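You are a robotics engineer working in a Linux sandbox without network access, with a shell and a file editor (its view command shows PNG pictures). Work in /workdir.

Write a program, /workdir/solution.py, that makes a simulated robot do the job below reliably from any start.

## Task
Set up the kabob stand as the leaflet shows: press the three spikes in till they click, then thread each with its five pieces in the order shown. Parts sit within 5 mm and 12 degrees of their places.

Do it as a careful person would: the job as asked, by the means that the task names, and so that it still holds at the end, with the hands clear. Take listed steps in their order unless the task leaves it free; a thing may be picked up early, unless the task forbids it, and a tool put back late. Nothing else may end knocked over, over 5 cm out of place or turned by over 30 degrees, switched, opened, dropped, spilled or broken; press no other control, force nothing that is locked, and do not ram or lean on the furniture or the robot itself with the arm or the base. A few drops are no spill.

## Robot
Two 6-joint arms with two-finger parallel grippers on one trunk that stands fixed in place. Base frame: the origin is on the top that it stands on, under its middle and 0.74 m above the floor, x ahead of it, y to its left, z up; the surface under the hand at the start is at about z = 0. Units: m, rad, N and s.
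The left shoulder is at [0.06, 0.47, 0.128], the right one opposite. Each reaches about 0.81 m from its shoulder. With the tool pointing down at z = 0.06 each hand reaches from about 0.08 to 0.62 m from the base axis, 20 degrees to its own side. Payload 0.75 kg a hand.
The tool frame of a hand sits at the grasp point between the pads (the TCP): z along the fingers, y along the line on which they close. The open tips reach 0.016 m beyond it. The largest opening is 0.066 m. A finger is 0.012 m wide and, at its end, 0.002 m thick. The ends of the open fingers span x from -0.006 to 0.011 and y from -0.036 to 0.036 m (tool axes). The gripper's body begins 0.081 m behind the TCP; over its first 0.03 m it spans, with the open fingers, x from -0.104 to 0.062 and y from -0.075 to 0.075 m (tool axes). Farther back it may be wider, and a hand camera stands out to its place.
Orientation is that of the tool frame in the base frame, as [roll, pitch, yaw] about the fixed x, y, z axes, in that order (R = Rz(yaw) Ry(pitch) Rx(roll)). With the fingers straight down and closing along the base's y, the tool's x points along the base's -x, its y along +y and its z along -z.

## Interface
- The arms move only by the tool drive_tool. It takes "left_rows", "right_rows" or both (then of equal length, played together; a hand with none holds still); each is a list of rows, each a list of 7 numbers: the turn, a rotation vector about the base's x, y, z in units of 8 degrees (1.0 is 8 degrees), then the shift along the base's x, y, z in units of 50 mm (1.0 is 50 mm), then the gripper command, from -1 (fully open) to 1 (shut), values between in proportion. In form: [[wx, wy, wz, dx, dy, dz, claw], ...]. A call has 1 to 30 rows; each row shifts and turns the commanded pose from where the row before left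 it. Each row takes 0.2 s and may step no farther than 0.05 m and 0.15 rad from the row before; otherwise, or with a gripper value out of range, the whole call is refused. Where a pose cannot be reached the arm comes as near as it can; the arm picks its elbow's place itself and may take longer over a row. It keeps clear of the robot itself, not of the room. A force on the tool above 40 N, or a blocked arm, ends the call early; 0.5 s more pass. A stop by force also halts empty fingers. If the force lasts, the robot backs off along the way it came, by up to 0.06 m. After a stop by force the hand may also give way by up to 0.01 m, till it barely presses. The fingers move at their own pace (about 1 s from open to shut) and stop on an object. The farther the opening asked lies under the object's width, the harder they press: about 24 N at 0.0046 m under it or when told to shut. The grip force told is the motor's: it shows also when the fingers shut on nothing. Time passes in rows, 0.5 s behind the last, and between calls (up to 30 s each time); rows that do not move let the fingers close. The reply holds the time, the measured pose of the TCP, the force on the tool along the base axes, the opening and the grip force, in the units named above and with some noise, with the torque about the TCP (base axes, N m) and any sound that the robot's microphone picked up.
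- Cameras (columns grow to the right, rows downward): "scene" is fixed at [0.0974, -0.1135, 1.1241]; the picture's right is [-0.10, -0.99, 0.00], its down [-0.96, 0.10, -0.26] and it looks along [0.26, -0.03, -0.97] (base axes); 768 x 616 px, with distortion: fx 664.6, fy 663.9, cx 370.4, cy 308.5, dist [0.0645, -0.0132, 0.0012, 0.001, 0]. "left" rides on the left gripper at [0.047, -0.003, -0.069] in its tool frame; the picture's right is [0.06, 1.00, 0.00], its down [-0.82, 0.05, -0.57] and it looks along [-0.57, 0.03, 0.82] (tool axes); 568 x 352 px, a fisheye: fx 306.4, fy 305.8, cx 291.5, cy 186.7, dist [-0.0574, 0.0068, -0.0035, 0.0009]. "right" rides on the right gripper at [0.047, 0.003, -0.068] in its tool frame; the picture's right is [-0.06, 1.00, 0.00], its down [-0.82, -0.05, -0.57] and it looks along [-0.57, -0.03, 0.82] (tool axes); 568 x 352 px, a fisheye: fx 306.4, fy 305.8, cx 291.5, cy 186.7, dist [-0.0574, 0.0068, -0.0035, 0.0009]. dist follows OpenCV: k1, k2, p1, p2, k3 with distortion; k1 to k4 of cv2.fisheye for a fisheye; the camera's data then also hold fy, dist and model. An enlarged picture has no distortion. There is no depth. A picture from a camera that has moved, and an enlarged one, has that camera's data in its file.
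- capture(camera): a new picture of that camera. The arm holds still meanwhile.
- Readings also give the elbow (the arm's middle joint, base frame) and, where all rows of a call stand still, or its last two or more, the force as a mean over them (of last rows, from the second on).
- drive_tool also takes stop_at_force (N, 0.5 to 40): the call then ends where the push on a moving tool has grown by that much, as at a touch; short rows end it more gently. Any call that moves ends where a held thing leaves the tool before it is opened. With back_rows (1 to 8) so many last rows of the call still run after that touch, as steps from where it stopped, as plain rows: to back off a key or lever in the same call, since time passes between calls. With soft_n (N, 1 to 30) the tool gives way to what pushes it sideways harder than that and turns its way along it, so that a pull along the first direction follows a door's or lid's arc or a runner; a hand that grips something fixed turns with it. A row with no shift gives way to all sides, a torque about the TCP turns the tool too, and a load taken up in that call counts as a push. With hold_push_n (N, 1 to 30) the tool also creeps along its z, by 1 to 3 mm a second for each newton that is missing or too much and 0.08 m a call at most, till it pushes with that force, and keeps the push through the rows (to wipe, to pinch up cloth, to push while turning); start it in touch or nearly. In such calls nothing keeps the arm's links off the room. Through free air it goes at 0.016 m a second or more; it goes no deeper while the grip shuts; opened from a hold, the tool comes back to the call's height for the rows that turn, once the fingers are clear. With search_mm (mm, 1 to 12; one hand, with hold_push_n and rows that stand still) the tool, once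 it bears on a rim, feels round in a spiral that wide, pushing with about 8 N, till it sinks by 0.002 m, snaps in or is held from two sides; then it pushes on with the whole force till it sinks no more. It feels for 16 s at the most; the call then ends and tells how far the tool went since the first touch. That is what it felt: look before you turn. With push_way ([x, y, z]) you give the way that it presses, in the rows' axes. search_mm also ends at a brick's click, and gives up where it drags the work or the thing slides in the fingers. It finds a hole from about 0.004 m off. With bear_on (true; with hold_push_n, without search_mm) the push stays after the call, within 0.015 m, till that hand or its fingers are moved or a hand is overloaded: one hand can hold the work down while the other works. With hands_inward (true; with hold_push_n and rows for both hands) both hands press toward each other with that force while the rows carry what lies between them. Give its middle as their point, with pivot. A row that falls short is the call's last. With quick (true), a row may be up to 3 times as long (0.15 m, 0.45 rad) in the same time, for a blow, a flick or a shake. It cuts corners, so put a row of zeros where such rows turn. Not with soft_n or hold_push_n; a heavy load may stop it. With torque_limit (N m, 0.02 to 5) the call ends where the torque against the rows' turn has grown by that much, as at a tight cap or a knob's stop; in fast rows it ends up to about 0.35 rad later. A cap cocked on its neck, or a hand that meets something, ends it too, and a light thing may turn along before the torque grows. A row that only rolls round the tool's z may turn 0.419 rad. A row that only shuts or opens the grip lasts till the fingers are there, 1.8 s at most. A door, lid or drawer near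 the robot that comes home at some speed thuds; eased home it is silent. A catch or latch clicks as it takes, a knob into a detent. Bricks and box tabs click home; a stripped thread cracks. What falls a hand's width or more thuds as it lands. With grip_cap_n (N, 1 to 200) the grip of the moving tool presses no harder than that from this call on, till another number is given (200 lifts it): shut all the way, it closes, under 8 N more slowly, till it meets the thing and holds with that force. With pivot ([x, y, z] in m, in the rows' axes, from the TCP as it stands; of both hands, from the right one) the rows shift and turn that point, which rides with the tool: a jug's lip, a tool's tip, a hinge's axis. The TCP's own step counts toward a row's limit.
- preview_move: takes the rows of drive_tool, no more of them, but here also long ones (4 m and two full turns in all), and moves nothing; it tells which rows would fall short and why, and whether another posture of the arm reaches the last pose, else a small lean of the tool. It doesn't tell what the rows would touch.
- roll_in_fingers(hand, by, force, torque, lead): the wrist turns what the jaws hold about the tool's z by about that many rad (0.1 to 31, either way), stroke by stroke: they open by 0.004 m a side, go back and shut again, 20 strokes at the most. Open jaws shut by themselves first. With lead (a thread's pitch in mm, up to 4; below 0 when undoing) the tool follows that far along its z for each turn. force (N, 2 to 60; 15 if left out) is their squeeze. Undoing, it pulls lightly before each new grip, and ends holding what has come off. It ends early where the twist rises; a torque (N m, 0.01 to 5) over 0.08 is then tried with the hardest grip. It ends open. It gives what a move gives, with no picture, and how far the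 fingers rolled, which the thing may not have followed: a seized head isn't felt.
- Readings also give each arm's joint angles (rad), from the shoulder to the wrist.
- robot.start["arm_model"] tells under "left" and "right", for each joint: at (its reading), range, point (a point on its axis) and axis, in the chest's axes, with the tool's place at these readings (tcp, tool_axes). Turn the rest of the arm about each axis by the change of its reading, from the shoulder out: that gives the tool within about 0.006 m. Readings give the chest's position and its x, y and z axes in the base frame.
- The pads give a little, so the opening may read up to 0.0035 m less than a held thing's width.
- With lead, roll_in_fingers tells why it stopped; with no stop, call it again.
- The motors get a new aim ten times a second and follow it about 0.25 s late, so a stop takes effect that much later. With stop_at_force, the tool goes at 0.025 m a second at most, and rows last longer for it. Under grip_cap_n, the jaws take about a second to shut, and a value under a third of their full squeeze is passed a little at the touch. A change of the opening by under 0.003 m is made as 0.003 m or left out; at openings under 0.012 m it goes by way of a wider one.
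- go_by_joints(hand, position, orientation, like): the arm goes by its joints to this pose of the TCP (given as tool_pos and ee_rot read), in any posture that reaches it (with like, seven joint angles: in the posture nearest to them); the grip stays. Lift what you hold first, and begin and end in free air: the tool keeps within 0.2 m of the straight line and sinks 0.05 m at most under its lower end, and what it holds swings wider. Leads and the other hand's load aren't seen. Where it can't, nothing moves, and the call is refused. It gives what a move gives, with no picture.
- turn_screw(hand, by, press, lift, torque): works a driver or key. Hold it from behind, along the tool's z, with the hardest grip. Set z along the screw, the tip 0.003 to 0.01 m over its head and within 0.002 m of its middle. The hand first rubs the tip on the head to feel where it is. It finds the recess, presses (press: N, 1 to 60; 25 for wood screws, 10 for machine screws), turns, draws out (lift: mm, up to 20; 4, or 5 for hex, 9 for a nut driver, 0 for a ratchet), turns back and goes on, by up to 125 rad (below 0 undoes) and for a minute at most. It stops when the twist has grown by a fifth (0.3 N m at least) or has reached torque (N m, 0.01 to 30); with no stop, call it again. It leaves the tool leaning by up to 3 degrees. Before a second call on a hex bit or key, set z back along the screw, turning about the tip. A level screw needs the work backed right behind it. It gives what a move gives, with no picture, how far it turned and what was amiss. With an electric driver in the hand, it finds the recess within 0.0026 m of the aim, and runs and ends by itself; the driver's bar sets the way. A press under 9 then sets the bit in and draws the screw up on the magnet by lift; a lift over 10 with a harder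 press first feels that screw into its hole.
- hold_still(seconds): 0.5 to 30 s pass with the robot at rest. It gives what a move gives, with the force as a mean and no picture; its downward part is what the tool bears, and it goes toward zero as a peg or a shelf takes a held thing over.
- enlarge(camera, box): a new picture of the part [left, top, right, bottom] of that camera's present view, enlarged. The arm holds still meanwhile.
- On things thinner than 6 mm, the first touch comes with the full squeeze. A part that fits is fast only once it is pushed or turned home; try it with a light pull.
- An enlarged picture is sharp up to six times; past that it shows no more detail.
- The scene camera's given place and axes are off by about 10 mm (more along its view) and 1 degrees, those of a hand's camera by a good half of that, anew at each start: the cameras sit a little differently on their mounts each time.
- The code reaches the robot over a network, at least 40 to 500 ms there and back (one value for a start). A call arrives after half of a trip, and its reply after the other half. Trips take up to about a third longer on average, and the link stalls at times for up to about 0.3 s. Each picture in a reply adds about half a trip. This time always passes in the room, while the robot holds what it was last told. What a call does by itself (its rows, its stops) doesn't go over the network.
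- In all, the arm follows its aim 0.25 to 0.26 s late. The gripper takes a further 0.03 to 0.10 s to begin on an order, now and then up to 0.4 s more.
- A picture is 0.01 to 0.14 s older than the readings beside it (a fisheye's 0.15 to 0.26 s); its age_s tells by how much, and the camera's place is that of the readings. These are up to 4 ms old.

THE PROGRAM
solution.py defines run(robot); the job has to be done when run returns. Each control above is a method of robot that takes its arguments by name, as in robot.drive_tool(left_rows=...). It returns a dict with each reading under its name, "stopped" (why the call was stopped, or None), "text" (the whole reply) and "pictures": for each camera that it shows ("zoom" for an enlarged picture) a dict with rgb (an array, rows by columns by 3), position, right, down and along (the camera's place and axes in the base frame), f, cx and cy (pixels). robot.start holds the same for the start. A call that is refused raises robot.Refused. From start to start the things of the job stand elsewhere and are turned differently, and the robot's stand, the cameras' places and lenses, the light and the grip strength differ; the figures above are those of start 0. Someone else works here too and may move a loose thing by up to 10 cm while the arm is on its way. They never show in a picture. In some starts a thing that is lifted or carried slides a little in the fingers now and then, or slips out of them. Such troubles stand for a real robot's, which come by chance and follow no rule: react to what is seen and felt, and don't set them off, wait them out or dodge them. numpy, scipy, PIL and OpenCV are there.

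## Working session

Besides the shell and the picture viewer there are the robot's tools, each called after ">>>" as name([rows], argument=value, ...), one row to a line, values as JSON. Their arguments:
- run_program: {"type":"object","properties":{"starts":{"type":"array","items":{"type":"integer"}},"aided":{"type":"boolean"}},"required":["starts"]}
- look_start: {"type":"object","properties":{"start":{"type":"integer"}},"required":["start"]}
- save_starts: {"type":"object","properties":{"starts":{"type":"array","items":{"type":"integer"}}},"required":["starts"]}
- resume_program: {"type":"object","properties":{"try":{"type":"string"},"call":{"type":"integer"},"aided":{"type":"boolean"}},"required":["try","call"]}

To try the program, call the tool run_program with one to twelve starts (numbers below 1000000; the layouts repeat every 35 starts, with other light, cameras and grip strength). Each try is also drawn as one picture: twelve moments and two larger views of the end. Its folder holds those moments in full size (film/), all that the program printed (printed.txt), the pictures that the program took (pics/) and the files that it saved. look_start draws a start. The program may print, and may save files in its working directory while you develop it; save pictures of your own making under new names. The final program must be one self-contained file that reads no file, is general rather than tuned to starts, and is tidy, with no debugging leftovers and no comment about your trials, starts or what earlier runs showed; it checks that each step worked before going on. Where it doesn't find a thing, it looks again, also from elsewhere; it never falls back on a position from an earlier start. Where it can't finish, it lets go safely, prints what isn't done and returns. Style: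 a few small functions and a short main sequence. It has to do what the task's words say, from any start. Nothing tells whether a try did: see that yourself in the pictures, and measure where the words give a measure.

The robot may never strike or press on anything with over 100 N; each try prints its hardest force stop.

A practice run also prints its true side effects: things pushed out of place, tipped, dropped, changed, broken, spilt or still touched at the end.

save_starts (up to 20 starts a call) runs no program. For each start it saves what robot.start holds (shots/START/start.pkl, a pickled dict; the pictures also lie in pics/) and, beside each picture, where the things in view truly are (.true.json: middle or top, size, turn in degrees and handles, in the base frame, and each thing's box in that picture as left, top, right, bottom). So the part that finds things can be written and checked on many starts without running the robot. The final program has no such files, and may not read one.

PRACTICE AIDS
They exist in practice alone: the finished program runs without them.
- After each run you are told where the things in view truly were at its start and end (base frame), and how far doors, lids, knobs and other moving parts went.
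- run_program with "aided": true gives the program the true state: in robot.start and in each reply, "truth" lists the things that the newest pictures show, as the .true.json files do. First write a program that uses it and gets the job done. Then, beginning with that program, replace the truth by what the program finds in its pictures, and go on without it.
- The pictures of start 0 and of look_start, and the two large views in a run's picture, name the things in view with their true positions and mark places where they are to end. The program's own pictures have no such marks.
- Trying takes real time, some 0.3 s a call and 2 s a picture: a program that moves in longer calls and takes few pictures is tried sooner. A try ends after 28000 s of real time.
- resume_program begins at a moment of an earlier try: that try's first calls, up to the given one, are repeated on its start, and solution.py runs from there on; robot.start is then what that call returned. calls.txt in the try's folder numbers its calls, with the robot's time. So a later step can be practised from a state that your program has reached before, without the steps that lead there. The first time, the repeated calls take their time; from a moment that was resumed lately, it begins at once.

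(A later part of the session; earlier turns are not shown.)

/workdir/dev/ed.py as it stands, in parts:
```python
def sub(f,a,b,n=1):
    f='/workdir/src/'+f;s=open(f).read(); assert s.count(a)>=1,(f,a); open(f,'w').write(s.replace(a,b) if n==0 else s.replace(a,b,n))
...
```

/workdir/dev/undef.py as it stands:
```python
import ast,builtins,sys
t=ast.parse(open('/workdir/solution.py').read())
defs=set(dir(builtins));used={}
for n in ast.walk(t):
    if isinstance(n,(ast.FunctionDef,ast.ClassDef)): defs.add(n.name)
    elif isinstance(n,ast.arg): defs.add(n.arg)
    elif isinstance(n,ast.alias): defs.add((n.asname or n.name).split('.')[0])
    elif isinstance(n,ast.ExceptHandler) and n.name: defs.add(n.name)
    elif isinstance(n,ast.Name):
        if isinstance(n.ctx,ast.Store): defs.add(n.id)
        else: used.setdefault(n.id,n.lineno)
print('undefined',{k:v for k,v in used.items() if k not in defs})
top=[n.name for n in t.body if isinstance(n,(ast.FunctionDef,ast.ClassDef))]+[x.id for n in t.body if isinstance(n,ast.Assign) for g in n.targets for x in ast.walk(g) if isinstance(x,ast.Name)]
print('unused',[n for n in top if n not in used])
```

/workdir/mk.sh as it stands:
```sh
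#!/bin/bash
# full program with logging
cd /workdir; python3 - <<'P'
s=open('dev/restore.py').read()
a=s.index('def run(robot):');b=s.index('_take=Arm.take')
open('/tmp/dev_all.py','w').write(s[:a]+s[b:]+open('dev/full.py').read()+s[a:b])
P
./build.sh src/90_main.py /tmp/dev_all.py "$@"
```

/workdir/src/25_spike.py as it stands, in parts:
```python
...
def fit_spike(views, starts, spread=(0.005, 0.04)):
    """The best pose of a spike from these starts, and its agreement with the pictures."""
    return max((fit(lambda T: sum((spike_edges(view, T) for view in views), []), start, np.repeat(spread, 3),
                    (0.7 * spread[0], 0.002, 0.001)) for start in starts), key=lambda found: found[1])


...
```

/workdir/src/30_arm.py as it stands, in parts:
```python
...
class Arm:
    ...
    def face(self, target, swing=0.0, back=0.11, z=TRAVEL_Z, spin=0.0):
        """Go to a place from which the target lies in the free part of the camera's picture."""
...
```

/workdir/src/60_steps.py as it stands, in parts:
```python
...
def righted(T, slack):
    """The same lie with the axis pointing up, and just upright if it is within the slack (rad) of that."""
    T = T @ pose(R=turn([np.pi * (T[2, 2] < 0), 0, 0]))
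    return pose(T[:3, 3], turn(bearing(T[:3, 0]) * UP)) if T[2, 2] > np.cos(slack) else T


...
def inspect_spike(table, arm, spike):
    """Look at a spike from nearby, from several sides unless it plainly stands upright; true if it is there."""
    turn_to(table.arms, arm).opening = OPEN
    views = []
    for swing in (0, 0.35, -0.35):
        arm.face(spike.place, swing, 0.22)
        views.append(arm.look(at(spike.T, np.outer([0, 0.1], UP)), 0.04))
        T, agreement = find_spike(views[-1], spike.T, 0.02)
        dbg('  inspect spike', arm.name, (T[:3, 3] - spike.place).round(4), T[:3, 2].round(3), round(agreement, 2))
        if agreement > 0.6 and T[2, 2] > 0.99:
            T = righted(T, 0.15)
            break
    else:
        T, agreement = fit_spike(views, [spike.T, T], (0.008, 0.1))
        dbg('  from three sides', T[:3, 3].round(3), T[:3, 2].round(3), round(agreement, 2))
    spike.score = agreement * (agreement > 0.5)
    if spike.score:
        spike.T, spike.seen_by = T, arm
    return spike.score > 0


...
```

```bash
cd /workdir && cat dev/ed.py && python3 - <<'P'
import sys; sys.path.insert(0,'dev')
from ed import *
sub('60_steps.py','''    views = []
    for swing in (0, 0.35, -0.35):
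        arm.face(spike.place, swing, 0.22)''','''    views, agreements = [], []
    for swing in (0, 0.35, -0.35):
        arm.face(spike.place, swing, 0.22)''')
sub('60_steps.py','''            T = righted(T, 0.15)
            break
    else:
        T, agreement = fit_spike(views, [spike.T, T], (0.008, 0.1))
''','''            T = righted(T, 0.15)
            break
        agreements.append(agreement)
    else:
        T, agreement = fit_spike(views, [spike.T, T], (0.008, 0.1))[0], np.mean(agreements)
''')
sub('60_steps.py','''spike.score = agreement * (agreement > 0.5)''','''spike.score = agreement * (agreement > 0.6)''')
P
cat src/30_arm.py; ./mk.sh; python3 dev/undef.py
```

```text
def sub(f,a,b,n=1):
    f='/workdir/src/'+f;s=open(f).read(); assert s.count(a)>=1,(f,a); open(f,'w').write(s.replace(a,b) if n==0 else s.replace(a,b,n))
def between(f,a,b,new):
    f='/workdir/src/'+f;s=open(f).read();i=s.index(a);j=s.index(b,i) if b else len(s);open(f,'w').write(s[:i]+new+s[j:])


# ---------------------------------------------------------------- the arms

FINGER = np.array([[0.007, -0.001, 0.017], [-0.007, -0.001, 0.017], [0.007, 0.003, 0.017], [-0.017, -0.001, -0.05],
                   [0.02, -0.001, -0.05], [0.02, 0.04, -0.05], [0.02, 0.06, -0.07], [-0.02, -0.001, -0.08]])


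class Arm:
    """One arm, moved and read in true poses: its readings are mended by a fitted error model."""

    def __init__(self, robot, name):
        self.robot, self.name, self.opening, self.clicked = robot, name, OPEN, False
        self.model = robot.start["arm_model"][name]
        self.chest = np.array(robot.start["chest position"])
        self.shoulder = self.chest + self.model["point"][1]
        self.errors = np.zeros(12)  # six joint offsets, then the camera's shift and turn on its mount
        self.offset = np.zeros(3)  # makes both arms agree on where the pan is
        self.failed = []  # tool poses at which a step went wrong
        self.held = None  # the pose, in the tool's axes, of what was gripped last
        self.take(robot.start)
        self.lens = robot.start["pictures"][name]
        self.mount = inv(self.told) @ camera_pose(self.lens)
        self.woods = [wood_colour(self.lens["rgb"])]

    def take(self, reply):
        self.reply = reply
        self.clicked |= any(sound in reply["text"].partition("heard")[2] for sound in ("snap", "click"))
        self.width, self.force = reply[self.name + "_width"], np.array(reply[self.name + "_wrist_force"])
        self.force = np.array(reply.get(self.name + "_mean force", self.force))
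        self.told = pose(reply[self.name + "_tool_pos"],
                         Rotation.from_euler("xyz", reply[self.name + "_ee_rot"]).as_matrix())
        self.joints, T = [], np.eye(4)
        for j in (0, 1, 3, 4, 5, 6):
            point, axis = self.chest + self.model["point"][j], np.array(self.model["axis"][j])
            self.joints.append((at(T, point), T[:3, :3] @ axis))
            T = T @ hinge(point, axis * (reply[self.name + "_joint angles"][j] - self.model["at"][j]))

    def bend(self, joints):
        T = pose(self.offset)
        for (point, axis), error in zip(joints, self.errors):
            T = T @ hinge(point, axis * error)
        return T

    def true_camera(self, joints, told):
        return self.bend(joints) @ told @ pose(self.errors[6:9], turn(self.errors[9:]))

    @property
    def tool(self):
        return self.bend(self.joints) @ self.told

    def enlarge(self, box):
        self.take(self.robot.hold_still(seconds=0.5))  # a picture is older than the readings beside it
        picture = self.robot.enlarge(camera=self.name, box=[float(b) for b in box])["pictures"]["zoom"]
        if box[2] - box[0] > 200 and self.told[2, 3] > 0.22 and self.width > 0.05:
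            self.woods.append(wood_colour(picture["rgb"]))
        view = View(picture, np.median(self.woods[-5:], 0))
        view.joints = self.joints
        view.T = self.true_camera(self.joints, view.told)
        for side in (1, -1):
            view.hide(at(self.tool, (FINGER + [0, self.width / 2, 0]) * [1, side, 1]))
        return view

    def look(self, points, margin):
        """An enlarged picture of these points and a margin (m) round them."""
        X = at(inv(self.true_camera(self.joints, self.told @ self.mount)), np.reshape(points, (-1, 3)))
        off_axis = np.arctan2(norm(X[:, :2], axis=1), X[:, 2])[:, None]
        q = unit(X[:, :2]) * off_axis * self.lens["f"] + [self.lens["cx"], self.lens["cy"]]
        size, pad = np.array(self.lens["rgb"].shape[1::-1]), margin / norm(X, axis=1)[:, None] * self.lens["f"]
        return self.enlarge(np.r_[np.clip((q - pad).min(0), 0, size - 40), np.clip((q + pad).max(0), 40, size)])

    def drive(self, path, pace=0.04, rest=0, **options):
        """Step through these poses, at most `pace` a row. Gives the reason if the robot stopped early."""
        bend, claw = self.bend(self.joints)[:3, :3], float(np.clip(1 - 2 * self.opening / OPEN, -1, 1))
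        rows, last = [], self.tool
        for T in path:
            shift, spin, last = T[:3, 3] - last[:3, 3], turn_between(last, T) @ bend, T
            n = int(max(norm(shift) / pace, norm(spin) / min(0.14, 5 * pace))) + 1
            rows += [[*map(float, np.r_[spin / np.radians(8), shift / 0.05] / n), claw]] * n
        rows += [[0.0] * 6 + [claw]] * rest
        for k in range(0, len(rows), 30):
            self.take(self.robot.drive_tool(**{self.name + "_rows": rows[k:k + 30]}, **options))
            if self.reply["stopped"]:
                return self.reply["stopped"]
        return None

    def unload(self):
        """Give way until the tool presses no harder than the joints' friction tells."""
        for _ in range(4):
            if self.force[2] > 4 or norm(self.force) > 9:
                self.drive([moved(self.tool, self.force * [0.0004, 0.0004, 0.0008])], 0.015, rest=2)

    def settle(self, T, within=0.001, tries=6):
        """Close in on a pose, sideways above all; friction holds the arm back, so it takes some goes."""
        for _ in range(tries):
            miss = norm((T - self.tool)[:3, 3] * [1, 1, min(0.15 + 100 * within, 1)])
            if miss < within and norm(turn_between(self.tool, T)) < 0.012 + 3 * within or self.drive([T], 0.02):
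                return

    def lower(self, T, step):
        """Come straight down to a pose in corrected steps. False where something holds the hand up."""
        lost = 0.0
        while lost < 0.06:
            height = self.tool[2, 3]
            left = height - T[2, 3]
            if left < 0.001 + 0.06 * min(step, 0.025):
                return True
            down = min(step, left, max(0.7 * left, 0.4 * step))
            stopped = self.drive([moved(T, UP * (left - down))], 0.015)
            short = down - (height - self.tool[2, 3])
            lost += short
            if stopped or self.force[2] > (6 if short > 0.5 * down else 10):
                break
        self.unload()
        return False

    def grip(self, opening, cap=None):
        self.opening = opening
        self.drive([], rest=3 if cap else 1, **({"grip_cap_n": cap} if cap else {}))

    def forearm(self, T):
        """Where elbow and wrist are with the tool at a pose."""
        wrist = at(T, [0, 0, -HAND_LENGTH]) - self.shoulder
        rise = np.arctan2(wrist[2], norm(wrist[:2])) + np.arccos(min(norm(wrist) / (2 * LINK), 1))
        return self.shoulder + [LINK * (level(bearing(wrist)) * np.cos(rise) + UP * np.sin(rise)), wrist]

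    def leeway(self, T):
        """How far (m, roughly) a pose lies within what reach, wrist joints and the room behind the elbow allow."""
        elbow, wrist = self.forearm(T) - self.shoulder
        way, along = level(bearing(wrist)), unit(wrist - elbow)
        sticks_out = (0.98 * elbow @ way - 0.2 * elbow[2]) * way[1] * np.sign(self.shoulder[1])
        x, y, z = along @ T[:3, :3]
        bend, roll = np.arccos(np.clip(z, -1, 1)), abs(np.arctan2(y, -x))
        return min(REACH - norm(wrist), 0.1 - sticks_out, 0.2 * (2.1 - bend), 0.1 * bend ** 2,
                   0.2 * max(2.7 - roll, 0.3 - bend), wrist @ level(bearing(T[:3, 3] - self.shoulder)) - 0.1)

    def polar(self, T):
        d = T[:3, 3] - self.shoulder
        heading, tilt, roll = angles_of(T)
        return np.array([bearing(d), norm(d[:2]), T[2, 3], wrap(heading - bearing(d)), tilt, roll])

    def from_polar(self, x):
        """The pose for polar values, shifted radially and if need be leant until the arm can take it."""
        for ease in np.arange(0, 1.1, 0.1):
            R = attitude(x[0] + x[3] * (1 - ease), x[4] + (0.4 - x[4]) * ease, x[5] * (1 - ease))
            for k in range(60 + int(200 * ease)):
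                T = pose(self.shoulder * [1, 1, 0] + (x[1] + 0.002 * k * (-1) ** k) * level(x[0]) + x[2] * UP, R)
                if self.leeway(T) > 0:
                    return T
        raise Trouble(f"the {self.name} arm cannot take a pose")

    @property
    def safe_z(self):
        return TRAVEL_Z + 0.025 * (self.opening == 0)

    def above(self, T):
        """The pose over T from which the hand may swing anywhere."""
        x = self.polar(T)
        x[1:3] = min(x[1], (TRAVEL_X - self.shoulder[0]) / max(np.cos(x[0]), 0.1)), max(x[2], self.safe_z)
        return self.from_polar(x)

    def swing(self, A, B):
        """Poses on an arc round the shoulder, from A to B."""
        a, b = self.polar(A), self.polar(B)
        n = int(np.max(abs(b - a) / [0.06, 0.035, 0.035, 0.07, 0.1, 0.1])) + 1
        return [self.from_polar(a + (b - a) * k / n) for k in range(1, n + 1)]

    def go(self, T, within=0.02):
        path = self.swing(self.tool, T)
        if self.drive(path, rest=1):
            raise Trouble(f"the {self.name} arm was stopped on its way: {self.reply['stopped']}")
        self.settle(path[-1], within, tries=4)
        if norm((path[-1] - self.tool)[:3, 3]) > 0.05 or norm(turn_between(self.tool, path[-1])) > 0.2:
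            raise Trouble(f"the {self.name} arm does not get where it is sent")

    def rise(self):
        if self.tool[2, 3] < self.safe_z - 0.015:
            self.go(self.above(self.tool), 0.012)

    def travel(self, T, within=0.02):
        self.rise()
        if T[2, 3] < self.safe_z - 0.015:
            self.go(self.above(T), 0.008)
        self.go(T, within)

    def park(self):
        rest = pose([0.25, 0.95 * self.shoulder[1], 0.28], attitude(0, 0))
        if norm((self.tool - rest)[:3, 3]) > 0.025:
            self.travel(rest)

    def face(self, target, swing=0.0, back=0.11, z=TRAVEL_Z, spin=0.0):
        """Go to a place from which the target lies in the free part of the camera's picture."""
        d = target - self.shoulder
        wish = np.array([min(norm(d[:2]), 0.62) - back, 0.5 * swing])
        places = product(np.arange(0.15, 0.53, 0.01), np.arange(-0.4, 0.41, 0.05))
        for radius, aside in sorted(places, key=lambda p: norm([p[0], 0.5 * p[1]] - wish)):
            place = self.shoulder * [1, 1, 0] + radius * level(bearing(d) + aside) + z * UP
            ahead = unit(target - place)
            side = unit(np.cross(level(bearing(d)), ahead))
            T = pose(place, np.c_[np.cross(side, ahead), side, ahead] @ turn(spin * UP) @ turn([0, 0.2, 0]))
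            if self.leeway(T) > 0 and place[0] < TRAVEL_X and norm(place[:2]) > 0.17:
                return self.travel(T)
        raise Trouble(f"the {self.name} arm found no place to look from")


def turn_to(arms, arm):
    """Clear the way for one arm."""
    for other in arms:
        if other is not arm:
            other.park()
    return arm


undefined {}
unused ['st', 'restore_table']
```

>>> run_program(starts=[1151,1146,1159,1155,1163,1148])

```text
start 1151: the program ran to its end; ended at 2220 s after 1700 calls; force stops 0; side effects: none; picture: runs/038_start1151/film.png
truly, at the start (base frame, m): iron drip pan middle [0.351, -0.148, 0.013], turned -76.0 degrees; zucchini wheel middle [0.434, -0.439, 0.014], turned -100.0 degrees; beef meatball middle [0.539, 0.23, 0.016], turned -43.0 degrees; red onion wheel middle [0.276, -0.435, 0.013], turned 13.0 degrees; paneer cube middle [0.199, -0.014, 0.013], turned -147.0 degrees; yellow tomato middle [0.189, -0.238, 0.015], turned 35.0 degrees; red onion wheel middle [0.332, -0.506, 0.013], turned -91.0 degrees; paneer cube middle [0.167, 0.298, 0.015], turned -137.0 degrees; yellow tomato middle [0.179, -0.393, 0.015], turned -62.0 degrees; zucchini wheel middle [0.54, -0.594, 0.01], turned 64.0 degrees; beef meatball middle [0.358, 0.173, 0.028], turned -86.0 degrees; zucchini wheel middle [0.399, -0.576, 0.014], turned -169.0 degrees; beef meatball middle [0.26, 0.243, 0.028], turned -66.0 degrees; red onion wheel middle [0.394, -0.496, 0.013], turned -98.0 degrees; paneer cube middle [0.27, 0.139, 0.025], turned -72.0 degrees; yellow tomato middle [0.283, -0.585, 0.019], turned -115.0 degrees
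truly, at the end (base frame, m): iron drip pan middle [0.35, -0.147, 0.013], turned -76.0 degrees; zucchini wheel middle [0.331, -0.069, 0.039], turned -52.0 degrees; beef meatball middle [0.539, 0.23, 0.016], turned -43.0 degrees; red onion wheel middle [0.33, -0.07, 0.09], turned 6.0 degrees; paneer cube middle [0.37, -0.225, 0.111], turned -165.0 degrees; yellow tomato middle [0.35, -0.148, 0.086], turned -53.0 degrees; red onion wheel middle [0.37, -0.225, 0.09], turned -24.0 degrees; paneer cube middle [0.368, -0.106, 0.021], turned -9.0 degrees; yellow tomato middle [0.121, -0.126, 0.015], turned -64.0 degrees; zucchini wheel middle [0.371, -0.225, 0.039], turned 131.0 degrees; beef meatball middle [0.37, -0.224, 0.065], turned -84.0 degrees; zucchini wheel middle [0.35, -0.148, 0.11], turned -40.0 degrees; beef meatball middle [0.33, -0.07, 0.065], turned -32.0 degrees; red onion wheel middle [0.351, -0.147, 0.038], turned -100.0 degrees; paneer cube middle [0.349, -0.147, 0.059], turned -166.0 degrees; yellow tomato middle [0.281, -0.585, 0.019], turned -115.0 degrees
the fingers met something beside the tomato
the fingers met something beside the onion
the spike is not where it was
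the spike is not where it was
a paneer is not where it was seen; looking again
no paneer is seen that can be taken; looking again
no paneer is seen that can be taken; looking again
a paneer is not where it was seen; looking again
no paneer is seen that can be taken; looking again
stopped: no paneer is seen that can be taken
not done at the right socket: tomato
not done at the middle socket: meatball
not done at the left socket: paneer, tomato

start 1146: the program ran to its end; ended at 2259 s after 1484 calls; force stops 0; side effects: none; picture: runs/038_start1146/film.png
truly, at the start (base frame, m): iron drip pan middle [0.382, -0.182, 0.013], turned -90.0 degrees; zucchini wheel middle [0.488, -0.413, 0.014], turned -97.0 degrees; beef meatball middle [0.287, 0.083, 0.028], turned -143.0 degrees; red onion wheel middle [0.501, -0.332, 0.009], turned -98.0 degrees; paneer cube middle [0.212, 0.155, 0.013], turned -68.0 degrees; yellow tomato middle [0.261, -0.274, 0.015], turned -95.0 degrees; red onion wheel middle [0.39, -0.485, 0.013], turned -88.0 degrees; paneer cube middle [0.284, 0.143, 0.025], turned -141.0 degrees; yellow tomato middle [0.125, -0.306, 0.015], turned -47.0 degrees; zucchini wheel middle [0.515, -0.253, 0.01], turned -52.0 degrees; beef meatball middle [0.406, 0.116, 0.028], turned -83.0 degrees; zucchini wheel middle [0.606, -0.509, 0.01], turned -86.0 degrees; beef meatball middle [0.592, 0.098, 0.016], turned -130.0 degrees; red onion wheel middle [0.425, -0.572, 0.013], turned -162.0 degrees; paneer cube middle [0.504, -0.12, 0.013], turned -72.0 degrees; yellow tomato middle [0.255, -0.651, 0.015], turned 134.0 degrees
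truly, at the end (base frame, m): iron drip pan middle [0.382, -0.182, 0.013], turned -90.0 degrees; zucchini wheel middle [0.381, -0.183, 0.11], turned 3.0 degrees; beef meatball middle [0.381, -0.262, 0.065], turned 138.0 degrees; red onion wheel middle [0.381, -0.102, 0.09], turned 175.0 degrees; paneer cube middle [0.381, -0.102, 0.111], turned 90.0 degrees; yellow tomato middle [0.381, -0.103, 0.138], turned -38.0 degrees; red onion wheel middle [0.381, -0.183, 0.038], turned -112.0 degrees; paneer cube middle [0.382, -0.182, 0.058], turned 180.0 degrees; zucchini wheel middle [0.381, -0.103, 0.039], turned -144.0 degrees; beef meatball middle [0.382, -0.102, 0.065], turned -159.0 degrees; zucchini wheel middle [0.382, -0.262, 0.039], turned 38.0 degrees; beef meatball middle [0.381, -0.183, 0.136], turned -173.0 degrees; red onion wheel middle [0.382, -0.263, 0.09], turned -28.0 degrees; paneer cube middle [0.381, -0.263, 0.111], turned -89.0 degrees; yellow tomato middle [0.382, -0.263, 0.138], turned 167.0 degrees; steel spike middle [0.382, -0.182, 0.092], turned -145.0 degrees
the tomato has moved
the onion has left its place in the hand
the fingers met something beside the paneer
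done: three spikes clicked in, five pieces seen seated on each

start 1159: the program crashed; ended at 60 s after 46 calls; force stops 0; side effects: none; picture: runs/038_start1159/film.png
truly, at the start (base frame, m): iron drip pan middle [0.311, -0.195, 0.013], turned -88.0 degrees; zucchini wheel middle [0.438, -0.413, 0.014], turned -97.0 degrees; beef meatball middle [0.46, 0.033, 0.016], turned -151.0 degrees; red onion wheel middle [0.281, -0.449, 0.013], turned 173.0 degrees; paneer cube middle [0.226, 0.299, 0.018], turned 61.0 degrees; yellow tomato middle [0.097, -0.237, 0.015], turned 37.0 degrees; red onion wheel middle [0.34, -0.485, 0.013], turned -88.0 degrees; paneer cube middle [0.179, 0.223, 0.019], turned 23.0 degrees; yellow tomato middle [0.218, -0.451, 0.019], turned 63.0 degrees; zucchini wheel middle [0.54, -0.528, 0.01], turned 51.0 degrees; beef meatball middle [0.368, 0.167, 0.028], turned -87.0 degrees; zucchini wheel middle [0.442, -0.234, 0.01], turned -79.0 degrees; beef meatball middle [0.177, 0.166, 0.016], turned -49.0 degrees; red onion wheel middle [0.148, -0.587, 0.009], turned 45.0 degrees; paneer cube middle [0.169, -0.218, 0.013], turned 146.0 degrees; yellow tomato middle [0.466, -0.658, 0.015], turned 86.0 degrees
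truly, at the end (base frame, m): iron drip pan middle [0.311, -0.195, 0.013], turned -88.0 degrees; zucchini wheel middle [0.438, -0.413, 0.014], turned -97.0 degrees; beef meatball middle [0.46, 0.033, 0.016], turned -151.0 degrees; red onion wheel middle [0.281, -0.449, 0.013], turned 173.0 degrees; paneer cube middle [0.226, 0.299, 0.018], turned 61.0 degrees; yellow tomato middle [0.097, -0.237, 0.015], turned 37.0 degrees; red onion wheel middle [0.34, -0.485, 0.013], turned -88.0 degrees; paneer cube middle [0.179, 0.223, 0.019], turned 23.0 degrees; yellow tomato middle [0.218, -0.451, 0.019], turned 63.0 degrees; zucchini wheel middle [0.54, -0.528, 0.01], turned 51.0 degrees; beef meatball middle [0.368, 0.167, 0.028], turned -87.0 degrees; zucchini wheel middle [0.442, -0.234, 0.01], turned -79.0 degrees; beef meatball middle [0.177, 0.166, 0.016], turned -49.0 degrees; red onion wheel middle [0.148, -0.587, 0.009], turned 45.0 degrees; paneer cube middle [0.169, -0.218, 0.013], turned 146.0 degrees; yellow tomato middle [0.466, -0.658, 0.015], turned 86.0 degrees
55, in run
    try: main(robot)
         ~~~~^^^^^^^
  File "solution.py", line 1651, in main
    try: _run(robot)
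         ~~~~^^^^^^^
  File "solution.py", line 1581, in run
    table = explore(robot, arms)
  File "solution.py", line 1642, in explore
    TABLE[0]=_explore(robot,arms);return TABLE[0]
             ~~~~~~~~^^^^^^^^^^^^
  File "solution.py", line 1559, in explore
    table = Table(arms, find_pan(robot, arms, attempt))
                        ~~~~~~~~^^^^^^^^^^^^^^^^^^^^^^
  File "solution.py", line 1549, in find_pan
    first = calibrate(turn_to(arms, near), row_pose(row), [0.015, 0.015, 0.03])
  File "solution.py", line 778, in calibrate
    pan, miss = solve_errors(arm, sights, [(backgrounds[0], finger_corners(arm, backgrounds))], pan, pan_spread)
                                                            ~~~~~~~~~~~~~~^^^^^^^^^^^^^^^^^^
  File "solution.py", line 738, in finger_corners
    dark = near & (light < np.percentile(light[near], [5, 60]).mean())
                           ~~~~~~~~~~~~~^^^^^^^^^^^^^^^^^^^^^^
    return _quantile_unchecked(
        a, q, axis, out, overwrite_input, method, keepdims, weights)
    return _ureduce(a,
                    func=_quantile_ureduce_func,
    ...<5 lines>...
                    overwrite_input=overwrite_input,
                    method=method)
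    r = func(a, **kwargs)
    result = _quantile(arr,
                       quantiles=q,
    ...<2 lines>...
                       out=out,
                       weights=wgt)
    slices_having_nans = np.isnan(arr[-1, ...])
                                  ~~~^^^^^^^^^
IndexError: index -1 is out of bounds for axis 0 with size 0

start 1155: the program ran to its end; ended at 1534 s after 1352 calls; force stops 0; side effects: none; picture: runs/038_start1155/film.png
truly, at the start (base frame, m): iron drip pan middle [0.347, -0.149, 0.013], turned -97.0 degrees; zucchini wheel middle [0.488, -0.413, 0.014], turned -97.0 degrees; beef meatball middle [0.32, 0.169, 0.028], turned -10.0 degrees; red onion wheel middle [0.525, -0.223, 0.009], turned 171.0 degrees; paneer cube middle [0.345, 0.253, 0.025], turned 145.0 degrees; yellow tomato middle [0.159, -0.189, 0.015], turned 128.0 degrees; red onion wheel middle [0.39, -0.485, 0.013], turned -88.0 degrees; paneer cube middle [0.4, 0.292, 0.013], turned 75.0 degrees; yellow tomato middle [0.583, -0.567, 0.015], turned 136.0 degrees; zucchini wheel middle [0.506, -0.327, 0.01], turned -60.0 degrees; beef meatball middle [0.42, 0.145, 0.028], turned -88.0 degrees; zucchini wheel middle [0.175, -0.271, 0.01], turned 61.0 degrees; beef meatball middle [0.48, 0.013, 0.018], turned -67.0 degrees; paneer cube middle [0.354, 0.043, 0.025], turned 138.0 degrees; yellow tomato middle [0.489, -0.532, 0.019], turned 109.0 degrees; steel spike middle [0.504, 0.215, 0.1], turned -90.0 degrees
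truly, at the end (base frame, m): iron drip pan middle [0.347, -0.149, 0.013], turned -97.0 degrees; zucchini wheel middle [0.337, -0.228, 0.039], turned -87.0 degrees; beef meatball middle [0.356, -0.069, 0.065], turned -59.0 degrees; red onion wheel middle [0.348, -0.149, 0.038], turned 160.0 degrees; paneer cube middle [0.338, -0.229, 0.111], turned -7.0 degrees; yellow tomato middle [0.357, -0.07, 0.138], turned 59.0 degrees; red onion wheel middle [0.338, -0.228, 0.09], turned -71.0 degrees; paneer cube middle [0.357, -0.07, 0.111], turned 83.0 degrees; yellow tomato middle [0.338, -0.229, 0.138], turned -113.0 degrees; zucchini wheel middle [0.347, -0.149, 0.11], turned -59.0 degrees; beef meatball middle [0.348, -0.149, 0.136], turned -153.0 degrees; zucchini wheel middle [0.358, -0.069, 0.039], turned -52.0 degrees; beef meatball middle [0.337, -0.228, 0.065], turned -125.0 degrees; red onion wheel middle [0.356, -0.069, 0.09], turned -101.0 degrees; paneer cube middle [0.347, -0.149, 0.058], turned -7.0 degrees; yellow tomato middle [0.347, -0.149, 0.085], turned 147.0 degrees
done: three spikes clicked in, five pieces seen seated on each

start 1163: the program ran to its end; ended at 1776 s after 1497 calls; force stops 0; side effects: none; picture: runs/038_start1163/film.png
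truly, at the start (base frame, m): iron drip pan middle [0.324, -0.17, 0.013], turned -90.0 degrees; zucchini wheel middle [0.427, -0.402, 0.014], turned -94.0 degrees; beef meatball middle [0.45, -0.018, 0.018], turned 104.0 degrees; red onion wheel middle [0.466, -0.257, 0.009], turned -171.0 degrees; paneer cube middle [0.174, 0.218, 0.018], turned 59.0 degrees; yellow tomato middle [0.328, -0.612, 0.015], turned 175.0 degrees; red onion wheel middle [0.332, -0.478, 0.013], turned -85.0 degrees; paneer cube middle [0.333, 0.252, 0.019], turned -68.0 degrees; yellow tomato middle [0.27, -0.577, 0.019], turned -59.0 degrees; zucchini wheel middle [0.506, -0.574, 0.01], turned -20.0 degrees; beef meatball middle [0.359, 0.119, 0.028], turned -91.0 degrees; zucchini wheel middle [0.096, -0.184, 0.01], turned -154.0 degrees; beef meatball middle [0.192, -0.061, 0.016], turned 102.0 degrees; red onion wheel middle [0.339, -0.417, 0.013], turned 155.0 degrees; paneer cube middle [0.223, 0.286, 0.013], turned 174.0 degrees; yellow tomato middle [0.424, -0.637, 0.015], turned 87.0 degrees
truly, at the end (base frame, m): iron drip pan middle [0.323, -0.168, 0.013], turned -90.0 degrees; zucchini wheel middle [0.322, -0.168, 0.11], turned -97.0 degrees; beef meatball middle [0.324, -0.167, 0.136], turned 72.0 degrees; red onion wheel middle [0.322, -0.088, 0.09], turned -97.0 degrees; paneer cube middle [0.323, -0.167, 0.058], turned -180.0 degrees; yellow tomato middle [0.323, -0.168, 0.085], turned 158.0 degrees; red onion wheel middle [0.323, -0.248, 0.09], turned -62.0 degrees; paneer cube middle [0.323, -0.087, 0.111], turned 90.0 degrees; yellow tomato middle [0.322, -0.088, 0.138], turned 85.0 degrees; zucchini wheel middle [0.323, -0.248, 0.039], turned 80.0 degrees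; beef meatball middle [0.323, -0.087, 0.065], turned -150.0 degrees; zucchini wheel middle [0.323, -0.087, 0.039], turned -128.0 degrees; beef meatball middle [0.323, -0.248, 0.065], turned 113.0 degrees; red onion wheel middle [0.323, -0.167, 0.038], turned 70.0 degrees; paneer cube middle [0.323, -0.248, 0.111], turned 90.0 degrees; yellow tomato middle [0.323, -0.248, 0.138], turned -129.0 degrees
the meatball has moved
no paneer is seen that can be taken; looking again
done: three spikes clicked in, five pieces seen seated on each

start 1148: the program ran to its end; ended at 2839 s after 1769 calls; force stops 0; side effects: none; picture: runs/038_start1148/film.png
truly, at the start (base frame, m): iron drip pan middle [0.363, 0.211, 0.013], turned -95.0 degrees; zucchini wheel middle [0.488, -0.063, 0.014], turned -97.0 degrees; beef meatball middle [0.26, 0.646, 0.028], turned 139.0 degrees; red onion wheel middle [0.183, 0.091, 0.009], turned 19.0 degrees; paneer cube middle [0.348, 0.534, 0.025], turned 132.0 degrees; yellow tomato middle [0.196, -0.058, 0.015], turned 137.0 degrees; red onion wheel middle [0.39, -0.135, 0.013], turned -88.0 degrees; paneer cube middle [0.248, 0.307, 0.013], turned 136.0 degrees; yellow tomato middle [0.387, -0.286, 0.015], turned -48.0 degrees; zucchini wheel middle [0.563, -0.12, 0.01], turned -9.0 degrees; beef meatball middle [0.409, 0.531, 0.028], turned -90.0 degrees; zucchini wheel middle [0.32, 0.034, 0.01], turned -99.0 degrees; beef meatball middle [0.491, 0.151, 0.016], turned 52.0 degrees; red onion wheel middle [0.134, -0.231, 0.009], turned -117.0 degrees; paneer cube middle [0.269, 0.508, 0.025], turned 16.0 degrees; yellow tomato middle [0.341, -0.207, 0.019], turned -83.0 degrees
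truly, at the end (base frame, m): iron drip pan middle [0.363, 0.211, 0.013], turned -95.0 degrees; zucchini wheel middle [0.355, 0.131, 0.039], turned -70.0 degrees; beef meatball middle [0.371, 0.291, 0.065], turned 49.0 degrees; red onion wheel middle [0.37, 0.29, 0.09], turned 32.0 degrees; paneer cube middle [0.356, 0.13, 0.136], turned 84.0 degrees; red onion wheel middle [0.363, 0.21, 0.038], turned -26.0 degrees; paneer cube middle [0.356, 0.131, 0.111], turned 175.0 degrees; yellow tomato middle [0.387, -0.286, 0.015], turned -48.0 degrees; zucchini wheel middle [0.371, 0.291, 0.039], turned 45.0 degrees; beef meatball middle [0.405, 0.53, 0.028], turned -90.0 degrees; zucchini wheel middle [0.363, 0.21, 0.11], turned -85.0 degrees; beef meatball middle [0.355, 0.131, 0.065], turned 106.0 degrees; red onion wheel middle [0.356, 0.13, 0.09], turned -28.0 degrees; paneer cube middle [0.363, 0.21, 0.059], turned -95.0 degrees; yellow tomato middle [0.238, 0.029, 0.015], turned -84.0 degrees; steel spike middle [0.371, 0.29, 0.092], turned 160.0 degrees
a paneer is not where it was seen; looking again
no paneer is seen that can be taken; looking again
the paneer has moved
no paneer is seen that can be taken; looking again
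the paneer has moved
no paneer is seen that can be taken; looking again
a paneer is not where it was seen; looking again
the paneer has moved
the paneer has moved
the paneer has moved
the paneer has moved
the paneer has moved
the paneer is not on its spike; looking again
stopped: a paneer is not where it was seen
not done at the right socket: tomato
not done at the middle socket: meatball
not done at the left socket: paneer, tomato
```

```bash
cd /workdir && cat src/40_calib.py && cat runs/038_start1159/log.txt | cut -c1-170 | tail -20; cat dev/ls.py dev/show.py dev/load.py
```

```text
# ---------------------------------------------------------------- calibration

# per view: swing round the shoulder, distance drawn back, height, turn about the line of sight
CALIBRATION_VIEWS = [(0, 0.14, 0.27, 0), (0.25, 0.1, 0.24, 0.8), (0.3, 0.22, 0.3, -0.5), (0, 0.24, 0.24, 0.6),
                     (-0.25, 0.22, 0.3, 0.6), (-0.22, 0.1, 0.24, -0.8), (0, 0.0, 0.29, -0.6), (0, 0.0, 0.235, 0.7)]
FINGER_CORNERS = np.array([[0.006, -0.0335, FINGER_END], [0.006, 0.0335, FINGER_END]])


def socket_row(pan):
    """The three sockets, right to left, of a pan at (x, y, direction of its long side)."""
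    return np.r_[pan[:2], SOCKET_Z] + np.outer([-1, 0, 1], level(pan[2])) * SOCKET_GAP


def row_pose(row):
    return np.r_[row.mean(0)[:2], bearing(row[2] - row[0])]


def finger_corners(arm, views):
    """Pixels of the two finger ends: they stay dark while the background changes."""
    light = cv2.GaussianBlur(np.sort([v.rgb.max(2) for v in views], 0)[-2], (0, 0), 1)
    views[0].T = arm.mount @ pose(arm.errors[6:9], turn(arm.errors[9:]))
    corners, (y, x) = [], np.indices(light.shape)
    for (u, v), inward in zip(views[0].pixels(FINGER_CORNERS), (1, -1)):
        near = np.hypot(x - u, y - v) < 0.016 * views[0].scale(FINGER_CORNERS[0])
        dark = near & (light < np.percentile(light[near], [5, 60]).mean())
        labels = cv2.connectedComponents(cv2.morphologyEx(np.uint8(dark), cv2.MORPH_OPEN, np.ones((3, 3))))[1]
        finger = labels == np.bincount(labels[(labels > 0) & (y > v) & (inward * (x - u) < 0)], minlength=1).argmax()
        ahead = np.where(finger, 0.7 * inward * x - y, -np.inf)
        best = ahead > ahead.max() - 1.5
        corners.append([x[best].mean(), y[best].mean()])
    return np.array(corners)


def solve_errors(arm, sights, fingers, pan, pan_spread):
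    """Fit the arm's error model and the pan's place to the sockets and finger ends that were seen."""
    spread = np.r_[[0.015] * 3, [0.04] * 3, [0.006] * 3, [0.008] * 3, pan_spread]

    def misses(x):
        arm.errors, out = x[:12], [x / spread * 0.4]
        for view, index, q in sights:
            view.T, socket = arm.true_camera(view.joints, view.told), socket_row(pan + x[12:])[index]
            out.append((view.pixels(socket) - q) / view.scale(socket) * 1000)
        for view, q in fingers:
            view.T = arm.mount @ pose(x[6:9], turn(x[9:12]))
            out.append((view.pixels(FINGER_CORNERS) - q).ravel() / view.scale(FINGER_CORNERS[0]) * 2000)
        return np.concatenate(out)

    best = least_squares(misses, np.r_[arm.errors, 0, 0, 0], loss="soft_l1", f_scale=0.5, x_scale=spread)
    return pan + best.x[12:], abs(misses(best.x)[15:])


def calibrate(arm, pan, pan_spread):
    """Look at the sockets from several sides to learn the arm's errors; gives the pan's mended place."""
    sights, backgrounds, middle, arm.offset = [], [], socket_row(pan)[1], np.zeros(3)
    for where in CALIBRATION_VIEWS:
        arm.face(middle, *where)
        backgrounds.append(arm.enlarge([110, 90, 470, 250]))
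        view = arm.look(socket_row(pan), 0.04 if sights else 0.09)
        row, score = find_row([view], middle, 0.2, socket_score, SOCKET_GAP, 0.006 if sights else 0.02)
        for index, near in enumerate(row if score > 0.1 else []):
            socket, agreement = fit_socket(view, [near], view.not_blue)
            if agreement > 0.7:
                sights.append((view, index, view.pixels(socket)))
        solve_errors(arm, sights, [], pan, pan_spread)
    pan, miss = solve_errors(arm, sights, [(backgrounds[0], finger_corners(arm, backgrounds))], pan, pan_spread)
    dbg(arm.name, len(sights), np.degrees(arm.errors[:6]).round(1), (arm.errors[6:9] * 1000).round(1), np.degrees(arm.errors[9:]).round(1), 'miss', np.percentile(miss[:-4], [50, 80, 100]).round(2), miss[-4:].round(2), pan.round(4))
    if len(sights) < 10 or np.median(miss) > 1:
        raise Trouble(f"the {arm.name} arm could not be calibrated on the pan's sockets")
    return pan


def scene_view(robot, points=None, margin=0):
    """The fixed camera's whole view, or the part round some points."""
    lens = robot.start["pictures"]["scene"]
    size = np.array(lens["rgb"].shape[1::-1])
    box = np.r_[0, 0, size]
    if points is not None:
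        X = at(inv(camera_pose(lens)), np.reshape(points, (-1, 3)))
        q, pad = X[:, :2] / X[:, 2:] * lens["f"] + [lens["cx"], lens["cy"]], margin * lens["f"] / X[:, 2].mean()
        box = np.r_[np.clip(q.min(0) - pad, 0, size - 60), np.clip(q.max(0) + pad, 60, size)]
    return View(robot.enlarge(camera="scene", box=[float(b) for b in box])["pictures"]["zoom"], wood_colour(lens["rgb"]))


import sys,pickle
V=pickle.load(open(f'runs/{sys.argv[1]}/views.pkl','rb'))
for i,v in enumerate(V):
    if float(sys.argv[2])<v['t']<float(sys.argv[3]) and not 0.27<v['tool'][2,3]: print(i,v['arm'][0],round(v['t']),round(v['width']*1000),(v['tool'][:3,3]*1000).astype(int),end=' | ')
import sys;sys.path.insert(0,'dev')
from load import *
ims=[];n=int(sys.argv[1]);sc=float(sys.argv[2])
for a in sys.argv[3:]:
    if '_' in a: V=views(a);continue
    d=V.D[int(a)];ims.append(cv2.imdecode(d['png'],1)[...,::-1].copy());cv2.putText(ims[-1],a,(5,40),0,1.3,(0,255,255),3)
mont(ims,n,sc)
import json,glob,cv2,numpy as np,sys
sys.path.insert(0,'/workdir')
def pic(f):
    j=json.load(open(f[:-4]+'.json')); 
    j['rgb']=cv2.imread(f)[...,::-1].copy()
    return j
import pickle
class views:
    def __init__(self,run): self.D=pickle.load(open(f'/workdir/runs/{run}/views.pkl','rb'))
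    def __len__(self): return len(self.D)
    def __getitem__(self,i):
        import solution as S
        d=self.D[i];T=d['T'];rgb=cv2.imdecode(d['png'],1);wood=d.get('wood',S.USUAL_WOOD)
        v=S.View(dict(rgb=rgb,f=d['f'],cx=d['cx'],cy=d['cy'],position=T[:3,3],right=T[:3,0],down=T[:3,1],along=T[:3,2]),wood)
        for side in (1,-1): v.hide(S.at(d['tool'],(S.FINGER+[0,d['width']/2,0])*[1,side,1]))
        v.tool,v.width,v.arm,v.t=d['tool'],d['width'],d['arm'],d['t'];v.extra=d
        return v
def draw(v,pts=(),name='/tmp/a.png',col=(0,255,0),im=None):
    if im is None: im=np.uint8(v.rgb)[...,::-1].copy()
    for p in v.pixels(np.reshape(pts,(-1,3))):
        if abs(p).max()<3000: cv2.circle(im,tuple(np.int32(np.round(p*8))),9,col,-1,cv2.LINE_AA,3)
    if name: cv2.imwrite(name,im)
    return im
def mont(ims,n=3,sc=.7,name='/tmp/m.png'):
    ims=[cv2.resize(i,None,fx=sc,fy=sc,interpolation=cv2.INTER_AREA if sc<1 else cv2.INTER_CUBIC) for i in ims]
    H=max(i.shape[0] for i in ims);W=max(i.shape[1] for i in ims);R=(len(ims)+n-1)//n
    M=np.zeros((R*H,n*W,3),np.uint8)
    for k,i in enumerate(ims): M[k//n*H:k//n*H+i.shape[0],k%n*W:k%n*W+i.shape[1]]=i
    cv2.imwrite(name,M)
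```

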